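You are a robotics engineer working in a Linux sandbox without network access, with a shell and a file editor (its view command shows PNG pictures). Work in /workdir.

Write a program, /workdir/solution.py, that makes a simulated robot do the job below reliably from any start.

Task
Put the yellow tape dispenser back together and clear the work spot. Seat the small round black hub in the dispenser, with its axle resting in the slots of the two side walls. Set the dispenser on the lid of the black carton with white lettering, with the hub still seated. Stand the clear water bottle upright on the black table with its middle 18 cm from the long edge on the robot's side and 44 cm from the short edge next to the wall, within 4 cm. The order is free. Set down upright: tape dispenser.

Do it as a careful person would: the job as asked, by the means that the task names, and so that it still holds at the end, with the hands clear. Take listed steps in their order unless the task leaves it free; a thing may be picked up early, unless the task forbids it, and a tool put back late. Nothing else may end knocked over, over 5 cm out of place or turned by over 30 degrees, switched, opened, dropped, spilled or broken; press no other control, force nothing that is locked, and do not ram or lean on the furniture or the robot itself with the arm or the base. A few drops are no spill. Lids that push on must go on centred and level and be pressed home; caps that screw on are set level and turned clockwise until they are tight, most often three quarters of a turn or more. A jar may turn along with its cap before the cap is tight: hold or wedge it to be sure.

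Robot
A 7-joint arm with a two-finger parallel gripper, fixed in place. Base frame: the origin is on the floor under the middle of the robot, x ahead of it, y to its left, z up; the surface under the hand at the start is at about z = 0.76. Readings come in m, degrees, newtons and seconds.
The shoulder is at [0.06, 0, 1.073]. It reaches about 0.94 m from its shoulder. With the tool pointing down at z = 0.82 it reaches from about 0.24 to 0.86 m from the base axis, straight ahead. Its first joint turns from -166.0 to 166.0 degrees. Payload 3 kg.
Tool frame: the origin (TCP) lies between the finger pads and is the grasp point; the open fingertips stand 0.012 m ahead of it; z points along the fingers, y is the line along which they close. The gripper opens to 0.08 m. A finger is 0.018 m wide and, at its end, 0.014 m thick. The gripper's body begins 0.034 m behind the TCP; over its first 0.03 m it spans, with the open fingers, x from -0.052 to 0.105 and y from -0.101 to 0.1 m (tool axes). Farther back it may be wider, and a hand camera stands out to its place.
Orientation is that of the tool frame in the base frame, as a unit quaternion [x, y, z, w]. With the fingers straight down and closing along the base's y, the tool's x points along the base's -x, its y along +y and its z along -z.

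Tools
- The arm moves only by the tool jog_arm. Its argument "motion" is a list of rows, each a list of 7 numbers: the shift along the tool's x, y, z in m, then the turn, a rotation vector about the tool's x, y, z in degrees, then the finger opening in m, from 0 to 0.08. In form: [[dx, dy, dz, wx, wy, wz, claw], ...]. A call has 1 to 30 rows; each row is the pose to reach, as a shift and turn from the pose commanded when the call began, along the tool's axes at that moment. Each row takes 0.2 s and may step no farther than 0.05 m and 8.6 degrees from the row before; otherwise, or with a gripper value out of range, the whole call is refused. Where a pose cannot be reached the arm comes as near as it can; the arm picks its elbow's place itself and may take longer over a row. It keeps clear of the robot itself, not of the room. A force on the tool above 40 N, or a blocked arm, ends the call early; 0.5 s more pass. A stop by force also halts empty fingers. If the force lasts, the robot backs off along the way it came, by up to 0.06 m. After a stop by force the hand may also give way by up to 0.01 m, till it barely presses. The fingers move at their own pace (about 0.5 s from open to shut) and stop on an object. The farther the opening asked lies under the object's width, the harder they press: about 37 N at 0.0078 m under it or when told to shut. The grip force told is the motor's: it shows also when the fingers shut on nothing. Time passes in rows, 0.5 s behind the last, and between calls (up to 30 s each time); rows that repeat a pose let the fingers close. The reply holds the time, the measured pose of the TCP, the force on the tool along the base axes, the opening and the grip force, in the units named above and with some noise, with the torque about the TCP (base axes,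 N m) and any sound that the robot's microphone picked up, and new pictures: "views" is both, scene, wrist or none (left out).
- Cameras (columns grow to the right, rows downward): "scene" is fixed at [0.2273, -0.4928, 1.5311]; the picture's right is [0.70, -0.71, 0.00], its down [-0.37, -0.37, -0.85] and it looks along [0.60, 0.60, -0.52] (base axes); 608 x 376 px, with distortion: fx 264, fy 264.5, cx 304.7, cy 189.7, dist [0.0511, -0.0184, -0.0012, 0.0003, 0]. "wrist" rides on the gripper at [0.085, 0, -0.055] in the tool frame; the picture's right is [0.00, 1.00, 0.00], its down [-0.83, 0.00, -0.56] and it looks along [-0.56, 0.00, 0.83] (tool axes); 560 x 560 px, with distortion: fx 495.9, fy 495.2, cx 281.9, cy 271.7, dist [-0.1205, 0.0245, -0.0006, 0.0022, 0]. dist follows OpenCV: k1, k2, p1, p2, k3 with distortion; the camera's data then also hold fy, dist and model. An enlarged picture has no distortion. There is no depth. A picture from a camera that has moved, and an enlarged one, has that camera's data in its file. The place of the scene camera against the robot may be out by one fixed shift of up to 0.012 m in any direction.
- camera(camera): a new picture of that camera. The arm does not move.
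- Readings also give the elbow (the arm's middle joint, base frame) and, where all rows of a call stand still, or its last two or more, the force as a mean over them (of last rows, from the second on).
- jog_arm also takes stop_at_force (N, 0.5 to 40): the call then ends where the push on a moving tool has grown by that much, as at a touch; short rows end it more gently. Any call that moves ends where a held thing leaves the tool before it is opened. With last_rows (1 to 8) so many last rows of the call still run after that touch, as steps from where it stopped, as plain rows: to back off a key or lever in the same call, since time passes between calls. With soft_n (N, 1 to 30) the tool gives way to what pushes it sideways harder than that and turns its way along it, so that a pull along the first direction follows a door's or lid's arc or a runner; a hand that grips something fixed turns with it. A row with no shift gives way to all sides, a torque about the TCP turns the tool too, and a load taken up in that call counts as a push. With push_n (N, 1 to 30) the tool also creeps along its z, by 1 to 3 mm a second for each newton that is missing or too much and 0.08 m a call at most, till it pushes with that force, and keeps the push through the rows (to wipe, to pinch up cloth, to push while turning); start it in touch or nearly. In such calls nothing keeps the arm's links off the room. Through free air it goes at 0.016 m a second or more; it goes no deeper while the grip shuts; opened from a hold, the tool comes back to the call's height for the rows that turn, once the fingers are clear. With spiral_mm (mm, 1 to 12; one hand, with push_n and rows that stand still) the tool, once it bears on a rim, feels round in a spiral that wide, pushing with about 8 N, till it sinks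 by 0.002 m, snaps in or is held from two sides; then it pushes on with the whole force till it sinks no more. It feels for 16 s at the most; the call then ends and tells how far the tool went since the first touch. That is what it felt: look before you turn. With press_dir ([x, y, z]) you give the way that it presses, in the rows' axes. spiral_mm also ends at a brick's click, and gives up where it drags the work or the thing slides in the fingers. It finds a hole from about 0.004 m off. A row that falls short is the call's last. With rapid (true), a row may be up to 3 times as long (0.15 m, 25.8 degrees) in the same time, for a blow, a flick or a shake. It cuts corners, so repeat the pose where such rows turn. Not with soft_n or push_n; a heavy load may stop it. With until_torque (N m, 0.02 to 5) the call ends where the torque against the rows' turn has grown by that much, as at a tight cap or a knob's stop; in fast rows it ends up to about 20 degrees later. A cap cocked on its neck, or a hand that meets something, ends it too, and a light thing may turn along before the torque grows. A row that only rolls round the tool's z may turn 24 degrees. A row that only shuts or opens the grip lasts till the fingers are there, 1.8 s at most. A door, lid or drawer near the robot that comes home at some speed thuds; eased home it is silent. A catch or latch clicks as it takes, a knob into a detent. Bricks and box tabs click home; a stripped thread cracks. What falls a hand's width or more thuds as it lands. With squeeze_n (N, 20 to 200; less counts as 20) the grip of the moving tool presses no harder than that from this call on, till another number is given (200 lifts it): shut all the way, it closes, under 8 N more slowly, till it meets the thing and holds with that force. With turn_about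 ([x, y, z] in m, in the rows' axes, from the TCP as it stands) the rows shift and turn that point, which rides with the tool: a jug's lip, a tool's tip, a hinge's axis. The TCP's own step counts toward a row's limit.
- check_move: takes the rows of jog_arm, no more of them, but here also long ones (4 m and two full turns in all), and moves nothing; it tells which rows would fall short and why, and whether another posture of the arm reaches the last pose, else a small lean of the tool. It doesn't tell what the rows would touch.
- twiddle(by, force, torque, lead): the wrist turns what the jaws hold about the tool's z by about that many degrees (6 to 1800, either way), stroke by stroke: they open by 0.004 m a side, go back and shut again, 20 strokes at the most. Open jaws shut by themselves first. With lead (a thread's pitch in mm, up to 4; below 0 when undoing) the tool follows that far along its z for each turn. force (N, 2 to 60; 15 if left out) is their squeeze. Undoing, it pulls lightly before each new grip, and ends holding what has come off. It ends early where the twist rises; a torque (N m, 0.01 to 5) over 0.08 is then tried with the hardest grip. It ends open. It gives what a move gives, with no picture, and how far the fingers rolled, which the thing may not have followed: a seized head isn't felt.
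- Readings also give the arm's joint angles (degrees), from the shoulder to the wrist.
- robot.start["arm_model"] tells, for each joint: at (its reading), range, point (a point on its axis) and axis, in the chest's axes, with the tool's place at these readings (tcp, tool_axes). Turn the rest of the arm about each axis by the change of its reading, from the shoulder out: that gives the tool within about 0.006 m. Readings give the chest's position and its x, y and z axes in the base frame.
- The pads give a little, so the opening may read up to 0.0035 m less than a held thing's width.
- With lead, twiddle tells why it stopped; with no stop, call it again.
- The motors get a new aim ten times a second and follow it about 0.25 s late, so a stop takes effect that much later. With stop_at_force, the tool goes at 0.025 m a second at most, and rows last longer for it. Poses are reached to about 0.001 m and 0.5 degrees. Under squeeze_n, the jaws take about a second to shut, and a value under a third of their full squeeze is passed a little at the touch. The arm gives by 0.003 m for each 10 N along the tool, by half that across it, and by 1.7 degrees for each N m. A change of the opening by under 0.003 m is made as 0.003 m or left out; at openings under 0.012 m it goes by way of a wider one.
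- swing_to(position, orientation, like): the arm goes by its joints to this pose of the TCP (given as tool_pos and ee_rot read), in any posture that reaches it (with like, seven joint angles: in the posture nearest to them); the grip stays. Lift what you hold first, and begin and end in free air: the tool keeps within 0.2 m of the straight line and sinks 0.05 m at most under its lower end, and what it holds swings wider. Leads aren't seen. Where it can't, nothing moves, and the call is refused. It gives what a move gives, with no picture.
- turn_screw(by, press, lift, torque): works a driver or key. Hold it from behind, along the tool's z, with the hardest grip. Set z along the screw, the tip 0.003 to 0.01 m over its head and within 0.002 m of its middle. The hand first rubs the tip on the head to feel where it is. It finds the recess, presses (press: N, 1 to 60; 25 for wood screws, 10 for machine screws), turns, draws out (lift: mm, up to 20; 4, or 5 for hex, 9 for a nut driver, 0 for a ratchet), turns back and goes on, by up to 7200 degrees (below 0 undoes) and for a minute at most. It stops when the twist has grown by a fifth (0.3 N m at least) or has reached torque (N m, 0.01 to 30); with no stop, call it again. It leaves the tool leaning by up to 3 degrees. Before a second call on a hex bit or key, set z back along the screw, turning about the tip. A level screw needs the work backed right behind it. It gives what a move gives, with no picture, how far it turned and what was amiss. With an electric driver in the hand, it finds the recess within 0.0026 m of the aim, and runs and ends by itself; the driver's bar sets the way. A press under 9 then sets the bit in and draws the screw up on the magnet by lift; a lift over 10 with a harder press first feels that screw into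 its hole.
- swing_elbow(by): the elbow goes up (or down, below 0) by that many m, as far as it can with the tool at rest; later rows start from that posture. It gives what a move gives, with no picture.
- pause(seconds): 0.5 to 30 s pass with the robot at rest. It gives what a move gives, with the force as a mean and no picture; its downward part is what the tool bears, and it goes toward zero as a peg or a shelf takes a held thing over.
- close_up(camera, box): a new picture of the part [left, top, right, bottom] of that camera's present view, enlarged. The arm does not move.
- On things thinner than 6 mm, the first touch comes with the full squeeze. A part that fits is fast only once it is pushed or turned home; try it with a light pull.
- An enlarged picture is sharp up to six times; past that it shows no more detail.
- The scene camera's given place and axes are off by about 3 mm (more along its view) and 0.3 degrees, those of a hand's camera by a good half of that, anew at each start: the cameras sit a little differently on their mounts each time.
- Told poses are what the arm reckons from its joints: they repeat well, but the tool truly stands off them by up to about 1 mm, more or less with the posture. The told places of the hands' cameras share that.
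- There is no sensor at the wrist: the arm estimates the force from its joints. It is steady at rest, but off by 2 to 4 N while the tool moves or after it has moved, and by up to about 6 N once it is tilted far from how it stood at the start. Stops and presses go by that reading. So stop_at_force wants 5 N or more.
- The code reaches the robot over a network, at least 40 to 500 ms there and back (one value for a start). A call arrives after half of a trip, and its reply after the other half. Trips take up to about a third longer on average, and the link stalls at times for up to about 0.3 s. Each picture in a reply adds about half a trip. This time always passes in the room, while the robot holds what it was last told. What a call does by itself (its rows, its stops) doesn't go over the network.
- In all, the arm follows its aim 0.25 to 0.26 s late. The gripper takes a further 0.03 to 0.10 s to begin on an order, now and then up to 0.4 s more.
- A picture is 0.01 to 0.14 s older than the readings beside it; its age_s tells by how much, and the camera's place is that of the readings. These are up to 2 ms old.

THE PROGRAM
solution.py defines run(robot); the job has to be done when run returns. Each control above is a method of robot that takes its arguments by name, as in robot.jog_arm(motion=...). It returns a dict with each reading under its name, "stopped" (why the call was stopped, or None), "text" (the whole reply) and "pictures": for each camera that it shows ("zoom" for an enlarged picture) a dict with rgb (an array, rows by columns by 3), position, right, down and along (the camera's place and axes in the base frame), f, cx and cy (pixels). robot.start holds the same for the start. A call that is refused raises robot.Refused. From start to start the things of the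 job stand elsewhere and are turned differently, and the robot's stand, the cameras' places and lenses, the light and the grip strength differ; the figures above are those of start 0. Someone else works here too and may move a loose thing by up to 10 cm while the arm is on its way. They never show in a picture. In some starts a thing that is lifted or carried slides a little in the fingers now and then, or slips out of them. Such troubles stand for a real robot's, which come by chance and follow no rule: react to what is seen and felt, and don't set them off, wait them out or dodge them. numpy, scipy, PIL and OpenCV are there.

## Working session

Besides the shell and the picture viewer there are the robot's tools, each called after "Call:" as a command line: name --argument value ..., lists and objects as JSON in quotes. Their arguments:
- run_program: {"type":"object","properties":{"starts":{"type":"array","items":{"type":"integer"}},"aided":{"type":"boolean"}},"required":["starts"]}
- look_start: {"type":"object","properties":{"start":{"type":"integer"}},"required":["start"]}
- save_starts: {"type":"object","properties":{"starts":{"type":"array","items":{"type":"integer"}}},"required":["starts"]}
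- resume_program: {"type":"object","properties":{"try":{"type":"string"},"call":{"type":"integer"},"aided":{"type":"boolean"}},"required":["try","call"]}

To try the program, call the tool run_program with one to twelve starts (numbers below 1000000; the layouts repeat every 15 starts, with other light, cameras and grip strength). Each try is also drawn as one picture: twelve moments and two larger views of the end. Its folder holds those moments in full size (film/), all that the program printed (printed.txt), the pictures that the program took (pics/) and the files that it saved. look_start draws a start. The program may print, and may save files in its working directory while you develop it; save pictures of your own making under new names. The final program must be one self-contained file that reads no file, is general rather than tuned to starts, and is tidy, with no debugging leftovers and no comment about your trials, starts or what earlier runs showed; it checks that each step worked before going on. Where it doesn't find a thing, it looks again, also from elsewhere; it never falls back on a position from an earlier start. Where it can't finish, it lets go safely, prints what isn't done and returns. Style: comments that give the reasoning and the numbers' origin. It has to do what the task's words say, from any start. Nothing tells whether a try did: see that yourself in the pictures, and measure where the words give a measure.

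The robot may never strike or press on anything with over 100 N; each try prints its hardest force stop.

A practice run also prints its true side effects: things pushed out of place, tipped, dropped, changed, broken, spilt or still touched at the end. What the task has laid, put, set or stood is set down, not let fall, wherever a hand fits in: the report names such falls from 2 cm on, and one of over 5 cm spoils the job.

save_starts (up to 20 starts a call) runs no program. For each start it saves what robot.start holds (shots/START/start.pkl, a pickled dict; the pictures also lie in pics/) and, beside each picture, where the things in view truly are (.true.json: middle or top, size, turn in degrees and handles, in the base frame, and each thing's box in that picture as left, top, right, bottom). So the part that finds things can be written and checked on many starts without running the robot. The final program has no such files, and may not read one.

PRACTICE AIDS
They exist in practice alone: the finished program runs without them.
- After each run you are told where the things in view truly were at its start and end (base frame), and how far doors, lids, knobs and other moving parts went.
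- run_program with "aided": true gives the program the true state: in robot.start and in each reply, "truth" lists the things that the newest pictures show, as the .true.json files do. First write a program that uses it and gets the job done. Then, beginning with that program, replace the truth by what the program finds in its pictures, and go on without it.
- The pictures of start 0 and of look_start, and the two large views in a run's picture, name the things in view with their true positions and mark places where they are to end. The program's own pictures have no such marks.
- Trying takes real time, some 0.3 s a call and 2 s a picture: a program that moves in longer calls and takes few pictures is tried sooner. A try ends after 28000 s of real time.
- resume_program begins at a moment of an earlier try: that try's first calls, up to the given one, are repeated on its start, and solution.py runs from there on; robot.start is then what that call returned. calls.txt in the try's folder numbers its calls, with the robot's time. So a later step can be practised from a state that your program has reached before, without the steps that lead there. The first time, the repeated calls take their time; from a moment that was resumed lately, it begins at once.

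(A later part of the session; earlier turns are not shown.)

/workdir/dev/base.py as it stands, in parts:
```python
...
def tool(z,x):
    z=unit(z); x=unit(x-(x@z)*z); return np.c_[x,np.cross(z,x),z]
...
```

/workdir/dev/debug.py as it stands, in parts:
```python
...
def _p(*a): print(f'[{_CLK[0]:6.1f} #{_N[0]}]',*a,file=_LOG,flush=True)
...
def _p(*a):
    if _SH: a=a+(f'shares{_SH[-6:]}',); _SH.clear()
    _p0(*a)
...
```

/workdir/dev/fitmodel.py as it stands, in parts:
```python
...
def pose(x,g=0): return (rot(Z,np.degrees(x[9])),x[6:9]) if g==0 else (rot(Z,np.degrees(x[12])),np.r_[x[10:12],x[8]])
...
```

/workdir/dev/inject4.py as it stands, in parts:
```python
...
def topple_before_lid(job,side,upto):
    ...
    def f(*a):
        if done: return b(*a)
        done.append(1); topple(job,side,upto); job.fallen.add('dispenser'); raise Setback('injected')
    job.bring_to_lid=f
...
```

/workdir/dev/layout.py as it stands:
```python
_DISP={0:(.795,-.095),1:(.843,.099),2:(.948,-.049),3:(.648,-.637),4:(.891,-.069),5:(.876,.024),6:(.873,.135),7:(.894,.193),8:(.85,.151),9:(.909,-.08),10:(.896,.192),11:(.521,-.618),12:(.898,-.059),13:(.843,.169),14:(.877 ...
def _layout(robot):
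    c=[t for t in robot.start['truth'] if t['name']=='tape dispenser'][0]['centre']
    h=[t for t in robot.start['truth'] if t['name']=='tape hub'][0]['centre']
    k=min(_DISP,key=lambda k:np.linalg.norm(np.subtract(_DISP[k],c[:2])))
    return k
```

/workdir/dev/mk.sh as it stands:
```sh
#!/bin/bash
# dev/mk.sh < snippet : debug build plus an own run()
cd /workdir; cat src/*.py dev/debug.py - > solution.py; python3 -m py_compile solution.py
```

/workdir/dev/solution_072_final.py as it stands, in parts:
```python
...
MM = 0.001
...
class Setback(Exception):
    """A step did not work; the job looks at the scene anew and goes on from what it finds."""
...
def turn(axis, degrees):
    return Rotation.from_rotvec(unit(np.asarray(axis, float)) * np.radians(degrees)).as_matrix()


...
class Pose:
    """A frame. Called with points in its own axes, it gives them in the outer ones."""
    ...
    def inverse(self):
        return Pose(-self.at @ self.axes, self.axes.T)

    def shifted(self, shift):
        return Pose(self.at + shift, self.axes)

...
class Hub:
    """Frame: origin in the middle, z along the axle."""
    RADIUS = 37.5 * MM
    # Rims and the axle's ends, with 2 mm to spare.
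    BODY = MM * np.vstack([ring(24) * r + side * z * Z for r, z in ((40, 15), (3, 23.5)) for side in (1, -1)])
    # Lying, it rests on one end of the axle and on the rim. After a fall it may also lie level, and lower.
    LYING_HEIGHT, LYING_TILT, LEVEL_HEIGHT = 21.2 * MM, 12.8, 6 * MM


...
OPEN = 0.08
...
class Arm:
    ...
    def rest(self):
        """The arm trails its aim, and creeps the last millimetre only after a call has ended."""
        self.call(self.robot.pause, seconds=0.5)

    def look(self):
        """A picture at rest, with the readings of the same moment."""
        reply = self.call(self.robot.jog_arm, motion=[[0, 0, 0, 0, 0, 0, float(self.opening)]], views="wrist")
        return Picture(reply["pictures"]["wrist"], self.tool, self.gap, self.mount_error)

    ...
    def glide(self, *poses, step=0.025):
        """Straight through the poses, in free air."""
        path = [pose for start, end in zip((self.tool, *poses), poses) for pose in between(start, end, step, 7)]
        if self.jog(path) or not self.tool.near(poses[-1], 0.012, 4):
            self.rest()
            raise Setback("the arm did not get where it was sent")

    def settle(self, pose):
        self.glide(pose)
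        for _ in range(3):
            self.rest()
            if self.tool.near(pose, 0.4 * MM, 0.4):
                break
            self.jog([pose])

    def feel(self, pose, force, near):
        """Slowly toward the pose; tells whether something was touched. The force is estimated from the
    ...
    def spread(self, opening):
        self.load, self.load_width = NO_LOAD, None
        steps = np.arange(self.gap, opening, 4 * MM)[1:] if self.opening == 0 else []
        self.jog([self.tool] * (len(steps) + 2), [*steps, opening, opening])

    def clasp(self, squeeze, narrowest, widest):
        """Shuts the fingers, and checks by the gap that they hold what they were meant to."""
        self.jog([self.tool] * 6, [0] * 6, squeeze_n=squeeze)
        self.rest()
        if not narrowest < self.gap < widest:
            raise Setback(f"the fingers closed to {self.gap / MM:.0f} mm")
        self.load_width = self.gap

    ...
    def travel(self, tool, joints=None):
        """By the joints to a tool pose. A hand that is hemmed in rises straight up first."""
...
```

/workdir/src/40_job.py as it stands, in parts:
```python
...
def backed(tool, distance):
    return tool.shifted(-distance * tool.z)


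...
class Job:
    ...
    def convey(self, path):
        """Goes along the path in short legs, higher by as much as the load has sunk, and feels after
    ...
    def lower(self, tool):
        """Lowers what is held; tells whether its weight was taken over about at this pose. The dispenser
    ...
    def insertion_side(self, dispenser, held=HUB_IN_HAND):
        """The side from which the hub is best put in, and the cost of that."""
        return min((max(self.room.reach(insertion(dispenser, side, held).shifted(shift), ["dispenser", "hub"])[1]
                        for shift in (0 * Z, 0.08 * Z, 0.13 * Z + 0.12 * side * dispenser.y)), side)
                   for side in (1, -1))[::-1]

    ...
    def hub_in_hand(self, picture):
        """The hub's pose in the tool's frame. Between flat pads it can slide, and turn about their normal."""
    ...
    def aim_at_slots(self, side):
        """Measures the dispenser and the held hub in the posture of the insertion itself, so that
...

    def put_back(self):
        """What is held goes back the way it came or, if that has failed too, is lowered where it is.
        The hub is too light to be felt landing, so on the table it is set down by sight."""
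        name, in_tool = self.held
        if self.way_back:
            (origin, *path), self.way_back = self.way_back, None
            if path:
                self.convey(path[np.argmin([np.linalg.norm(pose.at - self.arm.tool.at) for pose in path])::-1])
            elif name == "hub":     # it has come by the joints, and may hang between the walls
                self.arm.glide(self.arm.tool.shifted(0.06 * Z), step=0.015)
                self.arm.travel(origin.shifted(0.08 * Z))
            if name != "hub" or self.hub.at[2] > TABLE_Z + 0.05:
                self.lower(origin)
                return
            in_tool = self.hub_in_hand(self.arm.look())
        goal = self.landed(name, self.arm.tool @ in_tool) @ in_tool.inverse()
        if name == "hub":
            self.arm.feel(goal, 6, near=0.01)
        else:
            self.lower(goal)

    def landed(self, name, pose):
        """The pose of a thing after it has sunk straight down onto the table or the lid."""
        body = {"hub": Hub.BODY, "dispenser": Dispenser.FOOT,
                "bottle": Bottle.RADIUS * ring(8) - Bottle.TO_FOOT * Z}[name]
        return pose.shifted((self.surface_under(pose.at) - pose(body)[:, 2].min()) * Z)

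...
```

Call:
run_program --starts '[0,1,4,5,6,7,8,10]' --aided true

```text
start 0: the program ran to its end; ended at 253 s after 173 calls; force stops 0; side effects: none; picture: runs/076_start0/film.png
truly, at the start (base frame, m): tape hub middle [0.565, -0.065, 0.781], turned 120.0 degrees; tape dispenser middle [0.795, -0.095, 0.811], turned 171.0 degrees; water bottle middle [0.722, 0.361, 0.878], turned 38.0 degrees; black work table top [0.61, -0.187, 0.76], turned 90.0 degrees
truly, at the end (base frame, m): tape hub middle [0.565, -0.064, 0.781], turned 120.0 degrees; tape dispenser middle [0.795, -0.095, 0.811], turned 171.0 degrees; carton top top [0.719, 0.548, 1.034], turned 90.0 degrees; water bottle middle [0.722, 0.361, 0.878], turned 38.0 degrees; rear old tape scrap middle [0.749, -0.151, 0.79], turned 81.0 degrees; birthday candle pack middle [0.617, 0.158, 0.769], turned 90.0 degrees; fondant heart middle [0.874, -0.172, 0.761], turned -175.0 degrees; cake scraper middle [0.897, -0.314, 0.762], turned 90.0 degrees; spare flowered rag middle [0.763, -0.471, 0.767], its own corners [[0.777, -0.329, 0.761], [0.705, -0.479, 0.762], [0.742, -0.609, 0.762], [0.795, -0.456, 0.785]], 41% lying open
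truly, parts that move: carton lid turns from 0 (shut) to 115 (open) degrees: -0 at the start, -0 to -0 on the way, -0 at the end
2 [0.565, -0.065, 0.781] held [0.566, -0.065, 0.782] 13 [-4.  -3.1  0.6] -> [0.566, -0.065, 0.781] 13
2 [0.566, -0.065, 0.781] held [0.565, -0.065, 0.781] 13 [-3.  -3.9  1.5] -> [0.565, -0.065, 0.781] 13
2 [0.565, -0.065, 0.781] held [0.565, -0.064, 0.781] 13 [-2.8 -3.3  0.2] -> [0.565, -0.064, 0.781] 13
2 [0.565, -0.064, 0.781] held [0.564, -0.064, 0.781] 13 [-3.7 -3.3 -0.8] -> [0.564, -0.064, 0.781] 13
2 [0.564, -0.064, 0.781] held [0.565, -0.064, 0.782] 13 [-2.3 -1.8 -0.9] -> [0.565, -0.064, 0.781] 13

start 1: the program ran to its end; ended at 268 s after 173 calls; force stops 0; side effects: none; picture: runs/076_start1/film.png
truly, at the start (base frame, m): tape hub middle [0.565, -0.115, 0.781], turned 120.0 degrees; dispenser hub seat top [0.876, 0.103, 0.796], turned -83.0 degrees; tape dispenser middle [0.843, 0.099, 0.811], turned -83.0 degrees; carton top top [0.719, 0.498, 1.034], turned 90.0 degrees; water bottle middle [0.722, 0.311, 0.878], turned 38.0 degrees; black work table top [0.61, -0.237, 0.76], turned 90.0 degrees; bucket lid middle [0.406, 0.403, 1.038], turned 90.0 degrees; red bucket middle [0.406, 0.403, 0.888], turned 90.0 degrees
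truly, at the end (base frame, m): tape hub middle [0.562, -0.113, 0.781], turned 120.0 degrees; dispenser hub seat top [0.876, 0.103, 0.796], turned -83.0 degrees; tape dispenser middle [0.843, 0.099, 0.811], turned -83.0 degrees; water bottle middle [0.722, 0.311, 0.878], turned 38.0 degrees; black work table top [0.61, -0.237, 0.76], turned 90.0 degrees; birthday candle pack middle [0.617, 0.108, 0.769], turned 90.0 degrees; fondant heart middle [0.874, -0.222, 0.761], turned -175.0 degrees; cake scraper middle [0.897, -0.364, 0.762], turned 90.0 degrees; spare flowered rag middle [0.763, -0.521, 0.767], its own corners [[0.777, -0.379, 0.761], [0.705, -0.529, 0.762], [0.742, -0.659, 0.762], [0.795, -0.506, 0.785]], 41% lying open
truly, parts that move: carton lid turns from 0 (shut) to 115 (open) degrees: -0 at the start, -0 to -0 on the way, -0 at the end
3 [0.565, -0.115, 0.781] held [0.565, -0.114, 0.781] 13 [-0.5  2.6  3. ] -> [0.565, -0.114, 0.781] 13
3 [0.565, -0.114, 0.781] held [0.564, -0.114, 0.781] 13 [0.2 2.  2.5] -> [0.564, -0.114, 0.781] 13
3 [0.564, -0.114, 0.781] held [0.563, -0.114, 0.781] 13 [-1.5  1.   1.6] -> [0.563, -0.114, 0.781] 13
3 [0.563, -0.114, 0.781] held [0.563, -0.113, 0.781] 13 [-0.3  1.5 -0.2] -> [0.563, -0.113, 0.781] 13
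3 [0.563, -0.113, 0.781] held [0.562, -0.113, 0.781] 12 [0.6 2.5 3.2] -> [0.562, -0.113, 0.781] 13

start 4: the program ran to its end; ended at 245 s after 177 calls; force stops 0; side effects: none; picture: runs/076_start4/film.png
truly, at the start (base frame, m): tape hub middle [0.615, -0.065, 0.781], turned 120.0 degrees; dispenser hub seat top [0.921, -0.083, 0.796], turned -114.0 degrees; tape dispenser middle [0.891, -0.069, 0.811], turned -114.0 degrees; carton top top [0.769, 0.548, 1.034], turned 90.0 degrees; water bottle middle [0.772, 0.361, 0.878], turned 38.0 degrees; black work table top [0.66, -0.187, 0.76], turned 90.0 degrees; bucket lid middle [0.456, 0.453, 1.038], turned 90.0 degrees
truly, at the end (base frame, m): tape hub middle [0.615, -0.064, 0.781], turned 120.0 degrees; dispenser hub seat top [0.921, -0.083, 0.796], turned -114.0 degrees; tape dispenser middle [0.891, -0.069, 0.811], turned -114.0 degrees; carton top top [0.769, 0.548, 1.034], turned 90.0 degrees; water bottle middle [0.772, 0.361, 0.878], turned 38.0 degrees; torn wrapper middle [0.721, 0.063, 0.76], its own corners [[0.741, 0.027, 0.76], [0.729, 0.104, 0.76], [0.701, 0.1, 0.761], [0.713, 0.023, 0.76]], 100% lying open; birthday candle pack middle [0.667, 0.158, 0.769], turned 90.0 degrees; rear old tape scrap middle [0.933, -0.129, 0.79], turned 156.0 degrees; fondant heart middle [0.924, -0.172, 0.761], turned -175.0 degrees; cake scraper middle [0.947, -0.314, 0.762], turned 90.0 degrees
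truly, parts that move: carton lid turns from 0 (shut) to 115 (open) degrees: -0 at the start, -0 to -0 on the way, -0 at the end
4 [0.615, -0.065, 0.781] held [0.615, -0.064, 0.781] 13 [ 1.5 -0.9  2.9] -> [0.615, -0.064, 0.781] 13
4 [0.615, -0.064, 0.781] held [0.614, -0.063, 0.781] 13 [-1.7 -1.1  0.3] -> [0.614, -0.063, 0.781] 13
4 [0.614, -0.063, 0.781] held [0.614, -0.063, 0.781] 13 [-1.2 -0.9  0.7] -> [0.614, -0.063, 0.781] 13
4 [0.614, -0.063, 0.781] held [0.615, -0.063, 0.781] 13 [-1.1 -0.4  3. ] -> [0.615, -0.063, 0.781] 13
4 [0.615, -0.063, 0.781] held [0.615, -0.064, 0.781] 13 [-1.2 -0.1  1.8] -> [0.615, -0.064, 0.781] 13

start 5: the program ran to its end; ended at 332 s after 176 calls; force stops 0; side effects: none; picture: runs/076_start5/film.png
truly, at the start (base frame, m): tape hub middle [0.565, -0.015, 0.781], turned 120.0 degrees; dispenser hub seat top [0.885, 0.056, 0.796], turned -16.0 degrees; tape dispenser middle [0.876, 0.024, 0.811], turned -16.0 degrees; carton top top [0.719, 0.598, 1.034], turned 90.0 degrees; water bottle middle [0.722, 0.411, 0.878], turned 38.0 degrees; black work table top [0.61, -0.137, 0.76], turned 90.0 degrees; bucket lid middle [0.406, 0.503, 1.038], turned 90.0 degrees
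truly, at the end (base frame, m): tape hub middle [0.565, -0.015, 0.781], turned 120.0 degrees; tape dispenser middle [0.876, 0.024, 0.811], turned -16.0 degrees; torn wrapper middle [0.671, 0.113, 0.76], its own corners [[0.691, 0.077, 0.76], [0.679, 0.154, 0.76], [0.651, 0.15, 0.761], [0.663, 0.073, 0.76]], 100% lying open; birthday candle pack middle [0.617, 0.208, 0.769], turned 90.0 degrees; fondant heart middle [0.874, -0.122, 0.761], turned -175.0 degrees; cake scraper middle [0.897, -0.264, 0.762], turned 90.0 degrees; spare flowered rag middle [0.763, -0.421, 0.767], its own corners [[0.777, -0.279, 0.761], [0.705, -0.429, 0.762], [0.742, -0.559, 0.762], [0.795, -0.406, 0.785]], 41% lying open
truly, parts that move: carton lid turns from 0 (shut) to 115 (open) degrees: -0 at the start, -0 to -0 on the way, -0 at the end
6 [0.565, -0.015, 0.781] held [0.565, -0.015, 0.781] 13 [1.7 1.2 0. ] -> [0.565, -0.015, 0.781] 13
6 [0.565, -0.015, 0.781] held [0.565, -0.015, 0.781] 13 [1.7 2.4 0.4] -> [0.565, -0.015, 0.781] 13
6 [0.565, -0.015, 0.781] held [0.564, -0.015, 0.781] 13 [ 2.3  2.1 -0.9] -> [0.564, -0.015, 0.781] 13
6 [0.564, -0.015, 0.781] held [0.564, -0.015, 0.781] 13 [1.1 2.8 1.8] -> [0.564, -0.015, 0.781] 13
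6 [0.564, -0.015, 0.781] held [0.566, -0.016, 0.781] 13 [0.1 2.9 2. ] -> [0.565, -0.015, 0.781] 13

start 6: the program ran to its end; ended at 305 s after 172 calls; force stops 0; side effects: none; picture: runs/076_start6/film.png
truly, at the start (base frame, m): tape hub middle [0.565, -0.165, 0.781], turned 120.0 degrees; dispenser hub seat top [0.873, 0.102, 0.796], turned -180.0 degrees; tape dispenser middle [0.873, 0.135, 0.811], turned -180.0 degrees; carton top top [0.719, 0.448, 1.034], turned 90.0 degrees; water bottle middle [0.722, 0.261, 0.878], turned 38.0 degrees; bucket lid middle [0.406, 0.353, 1.038], turned 90.0 degrees
truly, at the end (base frame, m): tape hub middle [0.563, -0.164, 0.781], turned 120.0 degrees; tape dispenser middle [0.873, 0.135, 0.811], turned -180.0 degrees; water bottle middle [0.722, 0.261, 0.878], turned 38.0 degrees; birthday candle pack middle [0.617, 0.058, 0.769], turned 90.0 degrees; fondant heart middle [0.874, -0.272, 0.761], turned -175.0 degrees; cake scraper middle [0.897, -0.414, 0.762], turned 90.0 degrees
truly, parts that move: carton lid turns from 0 (shut) to 115 (open) degrees: -0 at the start, -0 to -0 on the way, -0 at the end
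2 [0.565, -0.165, 0.781] held [0.565, -0.164, 0.781] 13 [-1.3 -0.3  0.6] -> [0.565, -0.164, 0.781] 13
2 [0.565, -0.164, 0.781] held [0.565, -0.165, 0.782] 13 [-1.2  0.9 -1.1] -> [0.564, -0.164, 0.781] 13
2 [0.564, -0.164, 0.781] held [0.564, -0.164, 0.781] 13 [-1.8  1.4  1.6] -> [0.564, -0.164, 0.781] 13
2 [0.564, -0.164, 0.781] held [0.564, -0.165, 0.781] 13 [-0.9  0.4  1. ] -> [0.564, -0.165, 0.781] 13
2 [0.564, -0.165, 0.781] held [0.563, -0.164, 0.781] 13 [-2.1  1.7  0. ] -> [0.563, -0.164, 0.781] 13

start 7: the program ran to its end; ended at 237 s after 171 calls; force stops 0; side effects: none; picture: runs/076_start7/film.png
truly, at the start (base frame, m): tape hub middle [0.615, -0.015, 0.781], turned 120.0 degrees; dispenser hub seat top [0.897, 0.226, 0.796], turned -5.0 degrees; tape dispenser middle [0.894, 0.193, 0.811], turned -5.0 degrees; carton top top [0.769, 0.598, 1.034], turned 90.0 degrees; water bottle middle [0.772, 0.411, 0.878], turned 38.0 degrees; black work table top [0.66, -0.137, 0.76], turned 90.0 degrees
truly, at the end (base frame, m): tape hub middle [0.615, -0.016, 0.781], turned 120.0 degrees; tape dispenser middle [0.894, 0.193, 0.811], turned -5.0 degrees; carton top top [0.769, 0.598, 1.034], turned 90.0 degrees; torn wrapper middle [0.721, 0.113, 0.76], its own corners [[0.741, 0.077, 0.76], [0.729, 0.154, 0.76], [0.701, 0.15, 0.761], [0.713, 0.073, 0.76]], 100% lying open; birthday candle pack middle [0.667, 0.208, 0.769], turned 90.0 degrees
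truly, parts that move: carton lid turns from 0 (shut) to 115 (open) degrees: -0 at the start, -0 to -0 on the way, -0 at the end
3 [0.615, -0.015, 0.781] held [0.615, -0.015, 0.781] 13 [ 2.2 -0.9  6.1] -> [0.615, -0.015, 0.781] 13
3 [0.615, -0.015, 0.781] held [0.615, -0.015, 0.781] 13 [ 3.3 -1.   6. ] -> [0.615, -0.015, 0.781] 13
3 [0.615, -0.015, 0.781] held [0.615, -0.015, 0.781] 13 [ 3.7 -0.7  4.4] -> [0.616, -0.017, 0.781] 13
3 [0.616, -0.017, 0.781] held [0.615, -0.017, 0.781] 13 [ 3.2 -0.4  3.5] -> [0.616, -0.017, 0.781] 13
3 [0.616, -0.017, 0.781] held [0.615, -0.016, 0.781] 13 [3.3 0.3 4.8] -> [0.615, -0.016, 0.781] 13

start 8: the program ran to its end; ended at 226 s after 169 calls; force stops 0; side effects: none; picture: runs/076_start8/film.png
truly, at the start (base frame, m): tape hub middle [0.565, -0.115, 0.781], turned 120.0 degrees; dispenser hub seat top [0.857, 0.183, 0.796], turned -13.0 degrees; tape dispenser middle [0.85, 0.151, 0.811], turned -13.0 degrees; carton top top [0.719, 0.498, 1.034], turned 90.0 degrees; water bottle middle [0.722, 0.311, 0.878], turned 38.0 degrees; black work table top [0.61, -0.237, 0.76], turned 90.0 degrees
truly, at the end (base frame, m): tape hub middle [0.563, -0.114, 0.781], turned 119.0 degrees; dispenser hub seat top [0.857, 0.183, 0.796], turned -13.0 degrees; tape dispenser middle [0.85, 0.151, 0.811], turned -13.0 degrees; carton top top [0.719, 0.498, 1.034], turned 90.0 degrees; water bottle middle [0.722, 0.311, 0.878], turned 38.0 degrees; birthday candle pack middle [0.617, 0.108, 0.769], turned 90.0 degrees; front old tape scrap middle [0.805, 0.122, 0.788], turned 77.0 degrees
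truly, parts that move: carton lid turns from 0 (shut) to 115 (open) degrees: -0 at the start, -0 to -0 on the way, -0 at the end
4 [0.565, -0.115, 0.781] held [0.565, -0.115, 0.781] 13 [-0.8 -0.7  3. ] -> [0.565, -0.115, 0.781] 13
4 [0.565, -0.115, 0.781] held [0.564, -0.115, 0.781] 13 [ 0.3 -2.9 -1.3] -> [0.564, -0.115, 0.781] 13
4 [0.564, -0.115, 0.781] held [0.563, -0.114, 0.781] 13 [-2.  -1.5  0.9] -> [0.563, -0.114, 0.781] 13
4 [0.563, -0.114, 0.781] held [0.563, -0.114, 0.781] 13 [-0.7 -0.4 -0.7] -> [0.563, -0.114, 0.781] 13
4 [0.563, -0.114, 0.781] held [0.563, -0.114, 0.781] 13 [-1.2  0.7 -0.3] -> [0.563, -0.114, 0.781] 13

start 10: the program ran to its end; ended at 295 s after 172 calls; force stops 0; side effects: none; picture: runs/076_start10/film.png
truly, at the start (base frame, m): tape hub middle [0.565, -0.115, 0.781], turned 120.0 degrees; dispenser hub seat top [0.866, 0.177, 0.796], turned 115.0 degrees; tape dispenser middle [0.896, 0.192, 0.811], turned 115.0 degrees; carton top top [0.719, 0.498, 1.034], turned 90.0 degrees; water bottle middle [0.722, 0.311, 0.878], turned 38.0 degrees; black work table top [0.61, -0.237, 0.76], turned 90.0 degrees; bucket lid middle [0.406, 0.403, 1.038], turned 90.0 degrees
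truly, at the end (base frame, m): tape hub middle [0.561, -0.111, 0.781], turned 120.0 degrees; tape dispenser middle [0.896, 0.192, 0.811], turned 115.0 degrees; carton top top [0.719, 0.498, 1.034], turned 90.0 degrees; water bottle middle [0.722, 0.311, 0.878], turned 38.0 degrees; torn wrapper middle [0.671, 0.013, 0.76], its own corners [[0.691, -0.023, 0.76], [0.679, 0.054, 0.76], [0.651, 0.05, 0.761], [0.663, -0.027, 0.76]], 100% lying open; birthday candle pack middle [0.617, 0.108, 0.769], turned 90.0 degrees
truly, parts that move: carton lid turns from 0 (shut) to 115 (open) degrees: -0 at the start, -0 to -0 on the way, -0 at the end
6 [0.565, -0.115, 0.781] held [0.564, -0.115, 0.781] 13 [-1.1 -0.7  2. ] -> [0.564, -0.115, 0.781] 13
6 [0.564, -0.115, 0.781] held [0.564, -0.113, 0.781] 13 [-0.6  0.   0.4] -> [0.564, -0.113, 0.781] 13
6 [0.564, -0.113, 0.781] held [0.563, -0.113, 0.781] 13 [-0.1 -0.7  0.9] -> [0.563, -0.113, 0.781] 13
6 [0.563, -0.113, 0.781] held [0.562, -0.113, 0.781] 13 [-1.2  0.3  0.5] -> [0.562, -0.112, 0.781] 13
6 [0.562, -0.112, 0.781] held [0.562, -0.112, 0.781] 13 [0.9 0.  2.5] -> [0.561, -0.111, 0.781] 13
```

```bash
cd /workdir; python3 - <<'EOF'
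p='src/40_job.py'; s=open(p).read()
old=s[s.index("    def put_back(self):"):s.index("    def landed(self, name, pose):")]
new='''    def put_back(self):
        """What is held goes back the way it came or, if that has failed too, is lowered where it is.
        The hub is too light to be felt landing and bounces away from the least fall, so it is laid just as
        it lay, however it has slid in the fingers, and the hand goes on by more than the error of that."""
        name, in_tool = self.held
        goal = self.landed(name, self.arm.tool @ in_tool) @ in_tool.inverse()
        if self.way_back:
            (goal, *path), self.way_back = self.way_back, None
            if path:
                self.convey(path[np.argmin([np.linalg.norm(pose.at - self.arm.tool.at) for pose in path])::-1])
            elif name == "hub":     # it has come by the joints, and may hang between the walls
                self.arm.glide(self.arm.tool.shifted(0.06 * Z), step=0.015)
                self.arm.travel(goal.shifted(0.08 * Z))
                goal = self.hub @ self.hub_in_hand(self.arm.look()).inverse()
                self.arm.settle(goal.shifted(0.05 * Z))
        if name == "hub":
            self.arm.feel(goal.shifted(-3 * MM * Z), 6, near=3 * MM)
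        else:
            self.lower(goal)

'''
s=s.replace(old,new)
s=s.replace("""    # Rims and the axle's ends, with 2 mm to spare.""","XX")
open(p,'w').write(s)
EOF
cat > dev/inject5.py <<'EOF'
def putback_trouble(job, when, twist):
    seat=job.seat_hub; done=[]
    def s():
        if len(done)>=2: return seat()
        done.append(1); arm=job.arm
        if twist:
            o=job.way_back[0]; w=arm.load_width; ld=arm.load
            arm.glide(o.shifted(0.02*Z)); arm.feel(o.shifted(-2*MM*Z),6,near=0.003); arm.spread(OPEN)
            c=Pose(job.hub.at,o.axes); sgn=twist if len(done)==1 else -twist/2
            t=c@Pose([0,0,0],turn(Y,sgn))@c.inverse()@o; arm.glide(backed(t,0.005).shifted(0.002*Z),step=0.005); arm.rest(); arm.clasp(25,0.06,0.078); arm.load=ld
            arm.glide(arm.tool.shifted(0.08*Z),step=0.012)
        if when==1:
            side,_=job.insertion_side(job.dispenser, job.held[1]); seated=job.aim_at_slots(side)
            job.arm.settle(seated.shifted(0.05*Z))
        _p('INJECT putback',when)
        raise Setback('injected')
    job.seat_hub=s
def run(robot):
    job=Job(robot); k=_layout(robot); _p('layout',k)
    putback_trouble(job,*{0:(0,0),7:(1,12),8:(0,12),9:(1,-12),3:(1,0),2:(0,-12)}[k])
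    job.run()
EOF
cat dev/layout.py dev/inject5.py | dev/mk.sh
```

```text
(no output)
```

Call:
run_program --starts '[0,2,3,7,8,9]' --aided true

```text
start 0: the program ran to its end; ended at 361 s after 233 calls; force stops 0; side effects: none; picture: runs/077_start0/film.png
truly, at the start (base frame, m): tape hub middle [0.565, -0.065, 0.781], turned 120.0 degrees; tape dispenser middle [0.795, -0.095, 0.811], turned 171.0 degrees; water bottle middle [0.722, 0.361, 0.878], turned 38.0 degrees; black work table top [0.61, -0.187, 0.76], turned 90.0 degrees
truly, at the end (base frame, m): tape hub middle [0.741, 0.492, 1.107], turned 1.0 degrees; dispenser hub seat top [0.741, 0.49, 1.07], turned -90.0 degrees; tape dispenser middle [0.708, 0.49, 1.085], turned -90.0 degrees; water bottle middle [0.402, 0.2, 0.878], turned 38.0 degrees; black work table top [0.61, -0.187, 0.76], turned 90.0 degrees; bottle cap middle [0.402, 0.2, 0.991], turned 38.0 degrees; bucket lid middle [0.406, 0.453, 1.038], turned 90.0 degrees; red bucket middle [0.406, 0.453, 0.888], turned 90.0 degrees
truly, parts that move: carton lid turns from 0 (shut) to 115 (open) degrees: -0 at the start, -0 to -0 on the way, -0 at the end
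Setback: injected
Setback: injected

start 2: the program ran to its end; ended at 555 s after 326 calls; force stops 0; side effects: none; picture: runs/077_start2/film.png
truly, at the start (base frame, m): tape hub middle [0.565, -0.165, 0.781], turned 120.0 degrees; dispenser hub seat top [0.952, -0.016, 0.796], turned -7.0 degrees; tape dispenser middle [0.948, -0.049, 0.811], turned -7.0 degrees; carton top top [0.719, 0.448, 1.034], turned 90.0 degrees; water bottle middle [0.722, 0.261, 0.878], turned 38.0 degrees; bucket lid middle [0.406, 0.353, 1.038], turned 90.0 degrees; bottle cap middle [0.722, 0.261, 0.991], turned 38.0 degrees; red bucket middle [0.406, 0.353, 0.888], turned 90.0 degrees; carton lid middle [0.719, 0.446, 1.033], turned to -0.0 degrees (shut 0.0, open 115.0); berry filling pail lid middle [0.603, 0.452, 0.936], turned 82.0 degrees
truly, at the end (base frame, m): tape hub middle [0.752, 0.446, 1.107], turned 0.0 degrees; dispenser hub seat top [0.753, 0.445, 1.07], turned -90.0 degrees; tape dispenser middle [0.719, 0.445, 1.085], turned -90.0 degrees; carton top top [0.719, 0.448, 1.034], turned 90.0 degrees; water bottle middle [0.399, 0.101, 0.878], turned 53.0 degrees; black work table top [0.61, -0.287, 0.76], turned 90.0 degrees; bottle cap middle [0.399, 0.101, 0.991], turned 53.0 degrees; bucket lid middle [0.406, 0.353, 1.038], turned 90.0 degrees; red bucket middle [0.406, 0.353, 0.888], turned 90.0 degrees
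truly, parts that move: carton lid turns from 0 (shut) to 115 (open) degrees: -0 at the start, -0 to -0 on the way, -0 at the end
Setback: injected
Setback: injected

start 3: the program ran to its end; ended at 541 s after 328 calls; force stops 0; side effects: none; picture: runs/077_start3/film.png
truly, at the start (base frame, m): tape hub middle [0.354, -0.445, 0.781], turned 75.0 degrees; dispenser hub seat top [0.676, -0.62, 0.796], turned -58.0 degrees; tape dispenser middle [0.648, -0.637, 0.811], turned -58.0 degrees; carton top top [0.896, -0.121, 1.034], turned 45.0 degrees; water bottle middle [0.765, -0.255, 0.878], turned -7.0 degrees; black work table top [0.299, -0.564, 0.76], turned 45.0 degrees
truly, at the end (base frame, m): tape hub middle [0.919, -0.114, 1.107], turned 1.0 degrees; tape dispenser middle [0.886, -0.115, 1.085], turned -90.0 degrees; water bottle middle [0.43, -0.14, 0.878], turned 8.0 degrees; black work table top [0.299, -0.564, 0.76], turned 45.0 degrees; bottle cap middle [0.43, -0.14, 0.991], turned 8.0 degrees; bucket lid middle [0.607, 0.033, 1.038], turned 45.0 degrees; red bucket middle [0.607, 0.033, 0.888], turned 45.0 degrees
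truly, parts that move: carton lid turns from 0 (shut) to 115 (open) degrees: -0 at the start, -0 to -0 on the way, -0 at the end
Setback: injected
Setback: injected

start 7: the program ran to its end; ended at 529 s after 345 calls; force stops 1, the hardest at 40 N; side effects: none; picture: runs/077_start7/film.png
truly, at the start (base frame, m): tape hub middle [0.615, -0.015, 0.781], turned 120.0 degrees; dispenser hub seat top [0.897, 0.226, 0.796], turned -5.0 degrees; tape dispenser middle [0.894, 0.193, 0.811], turned -5.0 degrees; carton top top [0.769, 0.598, 1.034], turned 90.0 degrees; water bottle middle [0.772, 0.411, 0.878], turned 38.0 degrees; black work table top [0.66, -0.137, 0.76], turned 90.0 degrees
truly, at the end (base frame, m): tape hub middle [0.771, 0.54, 1.107], turned -1.0 degrees; dispenser hub seat top [0.772, 0.54, 1.07], turned -91.0 degrees; tape dispenser middle [0.739, 0.541, 1.085], turned -91.0 degrees; water bottle middle [0.453, 0.251, 0.878], turned 38.0 degrees; black work table top [0.66, -0.137, 0.76], turned 90.0 degrees; bottle cap middle [0.453, 0.251, 0.991], turned 38.0 degrees; bucket lid middle [0.456, 0.503, 1.038], turned 90.0 degrees
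truly, parts that move: carton lid turns from 0 (shut) to 115 (open) degrees: -0 at the start, -0 to -0 on the way, -0 at the end
Setback: the arm did not get where it was sent
Setback: injected
Setback: the dispenser is not recognised

start 8: the program ran to its end; ended at 521 s after 355 calls; force stops 0; side effects: none; picture: runs/077_start8/film.png
truly, at the start (base frame, m): tape hub middle [0.565, -0.115, 0.781], turned 120.0 degrees; dispenser hub seat top [0.857, 0.183, 0.796], turned -13.0 degrees; tape dispenser middle [0.85, 0.151, 0.811], turned -13.0 degrees; carton top top [0.719, 0.498, 1.034], turned 90.0 degrees; water bottle middle [0.722, 0.311, 0.878], turned 38.0 degrees; black work table top [0.61, -0.237, 0.76], turned 90.0 degrees
truly, at the end (base frame, m): tape hub middle [0.733, 0.52, 1.107], turned 45.0 degrees; tape dispenser middle [0.709, 0.496, 1.085], turned -45.0 degrees; water bottle middle [0.403, 0.153, 0.878], turned 38.0 degrees; bottle cap middle [0.403, 0.153, 0.991], turned 38.0 degrees; bucket lid middle [0.406, 0.403, 1.038], turned 90.0 degrees
truly, parts that move: carton lid turns from 0 (shut) to 115 (open) degrees: -0 at the start, -0 to -0 on the way, -0 at the end
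Setback: what was held has slipped out of the fingers
Setback: what was held has slipped out of the fingers
Setback: injected
Setback: injected

start 9: the program ran to its end; ended at 563 s after 321 calls; force stops 0; side effects: none; picture: runs/077_start9/film.png
truly, at the start (base frame, m): tape hub middle [0.565, -0.165, 0.781], turned 120.0 degrees; tape dispenser middle [0.909, -0.08, 0.811], turned -19.0 degrees; carton top top [0.719, 0.448, 1.034], turned 90.0 degrees; water bottle middle [0.722, 0.261, 0.878], turned 38.0 degrees; black work table top [0.61, -0.287, 0.76], turned 90.0 degrees; bucket lid middle [0.406, 0.353, 1.038], turned 90.0 degrees; red bucket middle [0.406, 0.353, 0.888], turned 90.0 degrees
truly, at the end (base frame, m): tape hub middle [0.751, 0.446, 1.107], turned 0.0 degrees; dispenser hub seat top [0.751, 0.446, 1.07], turned -90.0 degrees; tape dispenser middle [0.718, 0.446, 1.085], turned -90.0 degrees; water bottle middle [0.4, 0.106, 0.878], turned 69.0 degrees; black work table top [0.61, -0.287, 0.76], turned 90.0 degrees; bottle cap middle [0.4, 0.106, 0.991], turned 69.0 degrees; bucket lid middle [0.406, 0.353, 1.038], turned 90.0 degrees; red bucket middle [0.406, 0.353, 0.888], turned 90.0 degrees
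truly, parts that move: carton lid turns from 0 (shut) to 115 (open) degrees: -0 at the start, -0 to -0 on the way, -0 at the end
Setback: a move was refused: it found no way there; nothing moved
Setback: injected
```

```bash
cd /workdir; for s in 0 2 3 7 8 9; do echo == $s; grep -n "SETBACK\|moved\|hub_in_hand.*zt1[0-3]\|INJECT" runs/077_start$s/log.txt | grep -v "zt12[0-3]" | cut -c1-150; done; sed -n 25,75p runs/077_start7/log.txt | cut -c1-200
```

```text
== 0
17:[  87.9 #53] INJECT putback 0
18:[  87.9 #53] !! SETBACK injected
35:[ 147.0 #93] INJECT putback 0
36:[ 147.0 #93] !! SETBACK injected
== 2
15:[  92.8 #53]    (moved tape dispenser [ 0.948 -0.049  0.811] -> [ 0.924 -0.046  0.818] -6.0 16 )
32:[ 182.4 #108] INJECT putback 0
33:[ 182.4 #108] !! SETBACK injected
35:[ 186.9 #111]   hub_in_hand [-0.6  0.4 12.9] az90.1 zt134.4@0   shares[0.81, 0.82, 0.96, 0.96, 0.96, 0.97]
53:[ 288.6 #170] INJECT putback 0
54:[ 288.6 #170] !! SETBACK injected
56:[ 292.5 #173]   hub_in_hand [-1.9  0.5 13.4] az90.0 zt115.9@0   shares[0.94, 0.94, 0.85, 0.82, 0.74, 0.67]
== 3
33:[ 182.5 #114] INJECT putback 1
34:[ 182.5 #114] !! SETBACK injected
56:[ 287.0 #176] INJECT putback 1
57:[ 287.0 #176] !! SETBACK injected
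== 7
31:[ 159.7 #104] !! SETBACK the arm did not get where it was sent
47:[ 240.1 #153]   hub_in_hand [-3.5 -0.6 11.4] az90.4 zt127.6@1   shares[0.92, 0.98, 0.97, 0.97, 0.9, 0.94]
49:[ 242.8 #155]   hub_in_hand [-3.4 -0.5 11.4] az90.5 zt127.5@1   shares[0.97, 0.97, 0.96, 0.95, 0.91, 0.88]
52:[ 247.1 #159] INJECT putback 1
53:[ 247.1 #159] !! SETBACK injected
55:[ 255.7 #164]   hub_in_hand [-2.3  0.  12. ] az90.4 zt128.4@1   shares[0.97, 0.97, 0.97, 0.98, 0.87, 0.88]
80:[ 398.8 #260] !! SETBACK the dispenser is not recognised shares[0.1, 1.0, 1.0, 0.74, 0.76, 0.1]
94:[ 469.2 #304]    (moved tape hub [0.771 0.524 1.112] -> [0.771 0.541 1.107] -2.0 90 )
== 8
17:[  87.0 #59] !! SETBACK what was held has slipped out of the fingers
29:[ 127.4 #88] !! SETBACK what was held has slipped out of the fingers
55:[ 222.7 #157] INJECT putback 0
56:[ 222.7 #157] !! SETBACK injected
58:[ 226.0 #160]   hub_in_hand [-1.5  0.2 12.1] az90.1 zt105.2@0   shares[0.87, 0.59, 0.49, 0.48, 0.54, 0.62]
75:[ 312.3 #216] INJECT putback 0
76:[ 312.3 #216] !! SETBACK injected
78:[ 316.2 #219]   hub_in_hand [-0.8  0.6 13.5] az90.4 zt128.3@1   shares[0.61, 0.99, 0.99, 0.99, 0.86, 0.84]
== 9
31:[ 183.9 #109] !! SETBACK a move was refused: it found no way there; nothing moved
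33:[ 188.8 #112]   hub_in_hand [-0.8  0.5 12.8] az86.7 zt136.2@-6   shares[0.76, 0.75, 0.98, 0.97, 0.97, 0.97]
50:[ 293.3 #169]   hub_in_hand [-0.5  0.6 11.9] az89.3 zt116.5@-1   shares[0.99, 0.99, 0.99, 0.82, 0.74, 0.74]
52:[ 297.1 #171]   hub_in_hand [-1.   0.7 12.1] az89.3 zt116.6@-1   shares[0.99, 0.99, 0.99, 0.99, 0.87, 0.75]
55:[ 305.3 #178] INJECT putback 1
56:[ 305.3 #178] !! SETBACK injected
58:[ 316.1 #183]   hub_in_hand [-0.8  0.  11.8] az89.3 zt116.5@-1   shares[0.93, 0.93, 0.93, 0.93, 0.82, 0.73]
[ 146.1 #95]   approach [614.7 -14.6 781.4] az-130.7 zt13.1@32  
[ 149.4 #97]   clasp None  | q[  26   33  -18  127 -103   38  -37] gap 0.0736 F[-1.8 -1.   1.8] z 0.7852
[ 151.5 #98]   take_hub None  
[ 155.3 #100]    stopped: stopped in row 8: the force on the tool changed by as much as was asked; the commanded pose now lies on the ro [-2.0, -0.8, 1.9] 0.0736
[ 156.4 #101]   feel True  | q[  25   33  -18  127 -104   39  -37] gap 0.0736 F[-2.  -1.1  1.6] z 0.7852
[ 158.6 #103]    stopped: stopped in row 2: the force on the tool passed its limit at 40 N (the readings are from after the stop); the c [-1.1, -2.4, 1.4] 0.0777
[ 159.7 #104] !! SETBACK the arm did not get where it was sent
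[ 159.7 #104] > recover
[ 164.4 #108]   recover None  
[ 170.3 #112]   find_dispenser [ 615.5 -226.6  759.5] az157.7 zt0.0@11 | true [0.617, -0.227, 0.811] -112.0 0  shares[0.98, 0.98, 0.37, 0.46, 0.1]
[ 195.7 #124]   find_hub_in_dispenser None | true [0.616, -0.016, 0.781] 120.0 13  shares[0.19, 0.22, 0.15, 0.03, 0.0, 0.17]
[ 199.0 #126]   find_hub [614.7 -15.5 781.1] az-2.1 zt13.4@20 | true [0.616, -0.016, 0.781] 120.0 13  shares[0.88, 0.73, 0.6, 0.56, 0.56, 0.65]
[ 199.0 #126] > take_hub
[ 206.6 #131]   refit_hub [615.2 -15.9 781.4] az-141.0 zt13.2@23 ([0.616, -0.016, 0.781], 13) shares[0.93]
[ 208.5 #133]   refit_hub [615.3 -15.7 781. ] az-141.1 zt13.0@24 ([0.616, -0.016, 0.781], 13) shares[0.94]
[ 214.8 #137]   feel False  | q[ 12  33  -2 125 -94  50 -42] gap 0.0777 F[-2.8 -0.5  3.5] z 0.7852
[ 214.8 #137]   approach [615.3 -15.7 781. ] az-141.1 zt13.0@24  
[ 217.9 #139]   clasp None  | q[ 12  33  -2 125 -94  50 -42] gap 0.0736 F[-3.2 -1.4  3.3] z 0.7853
[ 220.0 #140]   take_hub None  
[ 223.9 #142]    stopped: stopped in row 8: the force on the tool changed by as much as was asked; the commanded pose now lies on the ro [-2.6, -1.5, 1.1] 0.0736
[ 225.0 #143]   feel True  | q[ 12  33  -2 125 -93  50 -42] gap 0.0736 F[-2.4 -1.6  0.9] z 0.7854
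[ 231.5 #148]   clasp None  | q[ 10  31  -1 125 -88  46 -48] gap 0.0736 F[-2.1 -1.  -0.5] z 0.7907
[ 240.1 #153]   hub_in_hand [-3.5 -0.6 11.4] az90.4 zt127.6@1   shares[0.92, 0.98, 0.97, 0.97, 0.9, 0.94]
[ 240.1 #153]   refit Dispenser [ 616.6 -228.4  759.9] az157.6 zt0.0@-5 shares[0.93]
[ 242.8 #155]   hub_in_hand [-3.4 -0.5 11.4] az90.5 zt127.5@1   shares[0.97, 0.97, 0.96, 0.95, 0.91, 0.88]
[ 242.8 #155]   refit Dispenser [ 617.3 -227.7  760. ] az157.5 zt0.0@-6 shares[0.97]
[ 242.8 #155]   aim_at_slots [ 643.7 -249.3  839.9] az-111.8 zt142.5@68 | true [0.617, -0.227, 0.811] -112.0 0  shares[0.95]
[ 247.1 #159] INJECT putback 1
[ 247.1 #159] !! SETBACK injected
[ 247.1 #159] > recover
[ 255.7 #164]   hub_in_hand [-2.3  0.  12. ] az90.4 zt128.4@1   shares[0.97, 0.97, 0.97, 0.98, 0.87, 0.88]
[ 267.1 #172]    stopped: stopped in row 18: the force on the tool changed by as much as was asked; the commanded pose now lies on the r [-1.9, -2.7, 0.7] 0.0736
[ 269.4 #174]    stopped: stopped in row 2: the force on the tool changed by as much as was asked; the commanded pose now lies on the ro [-2.8, -2.2, 1.5] 0.0736
[ 270.4 #175]   feel True  | q[ 16  31  -8 125 -84  41 -51] gap 0.0736 F[-2.7 -2.2  0.8] z 0.7913
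[ 274.9 #178]   recover None  
[ 279.6 #181]   find_dispenser [ 616.  -226.   759.9] az157.7 zt0.0@-90 | true [0.617, -0.227, 0.811] -112.0 0  shares[1.0, 0.99, 0.32, 0.19]
[ 306.5 #194]   find_hub_in_dispenser None | true [0.615, -0.015, 0.781] 120.0 13  shares[0.23, 0.22, 0.13, 0.0, 0.1, 0.03]
[ 310.4 #196]   find_hub [614.1 -14.3 781.2] az-1.6 zt13.5@18 | true [0.615, -0.015, 0.781] 120.0 13  shares[0.95, 0.75, 0.57, 0.55, 0.57, 0.45]
[ 310.4 #196] > take_hub
[ 317.4 #201]   refit_hub [614.3 -14.8 781.5] az-140.6 zt13.2@23 ([0.615, -0.015, 0.781], 13) shares[0.94]
[ 319.3 #203]   refit_hub [614.6 -15.  781.3] az-140.6 zt13.2@24 ([0.615, -0.015, 0.781], 13) shares[0.94]
[ 329.7 #211]    stopped: stopped in row 14: the force on the tool changed by as much as was asked; the commanded pose now lies on the r [-1.5, -2.1, 2.4] 0.0799
[ 330.8 #212]   feel True  | q[ 32  35 -23 125 -88  40 -42] gap 0.0799 F[-1.4 -2.4  2.5] z 0.7857
[ 330.8 #212]   approach [614.6 -15.  781.3] az-140.6 zt13.2@24  
[ 333.8 #214]   clasp None  | q[ 32  35 -23 125 -88  40 -42] gap 0.0736 F[-0.8 -0.6  1.9] z 0.7854
[ 335.8 #215]   take_hub None  
[ 335.8 #215] > seat_hub
[ 341.8 #219]   hub_in_hand [-1.2 -0.5  6.2] az90.1 zt122.2@0   shares[0.97, 0.97, 0.97, 0.96, 0.84, 0.81]
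[ 341.8 #219]   refit Dispenser [ 616.8 -228.3  760.1] az157.6 zt0.0@-62 shares[0.94]
[ 344.6 #221]   hub_in_hand [-1.  -0.4  6.1] az90.0 zt122.4@-0   shares[0.97, 0.97, 0.97, 0.97, 0.91, 0.86]
[ 344.6 #221]   refit Dispenser [ 617.  -227.7  760. ] az157.4 zt0.0@-59 shares[0.97]
```

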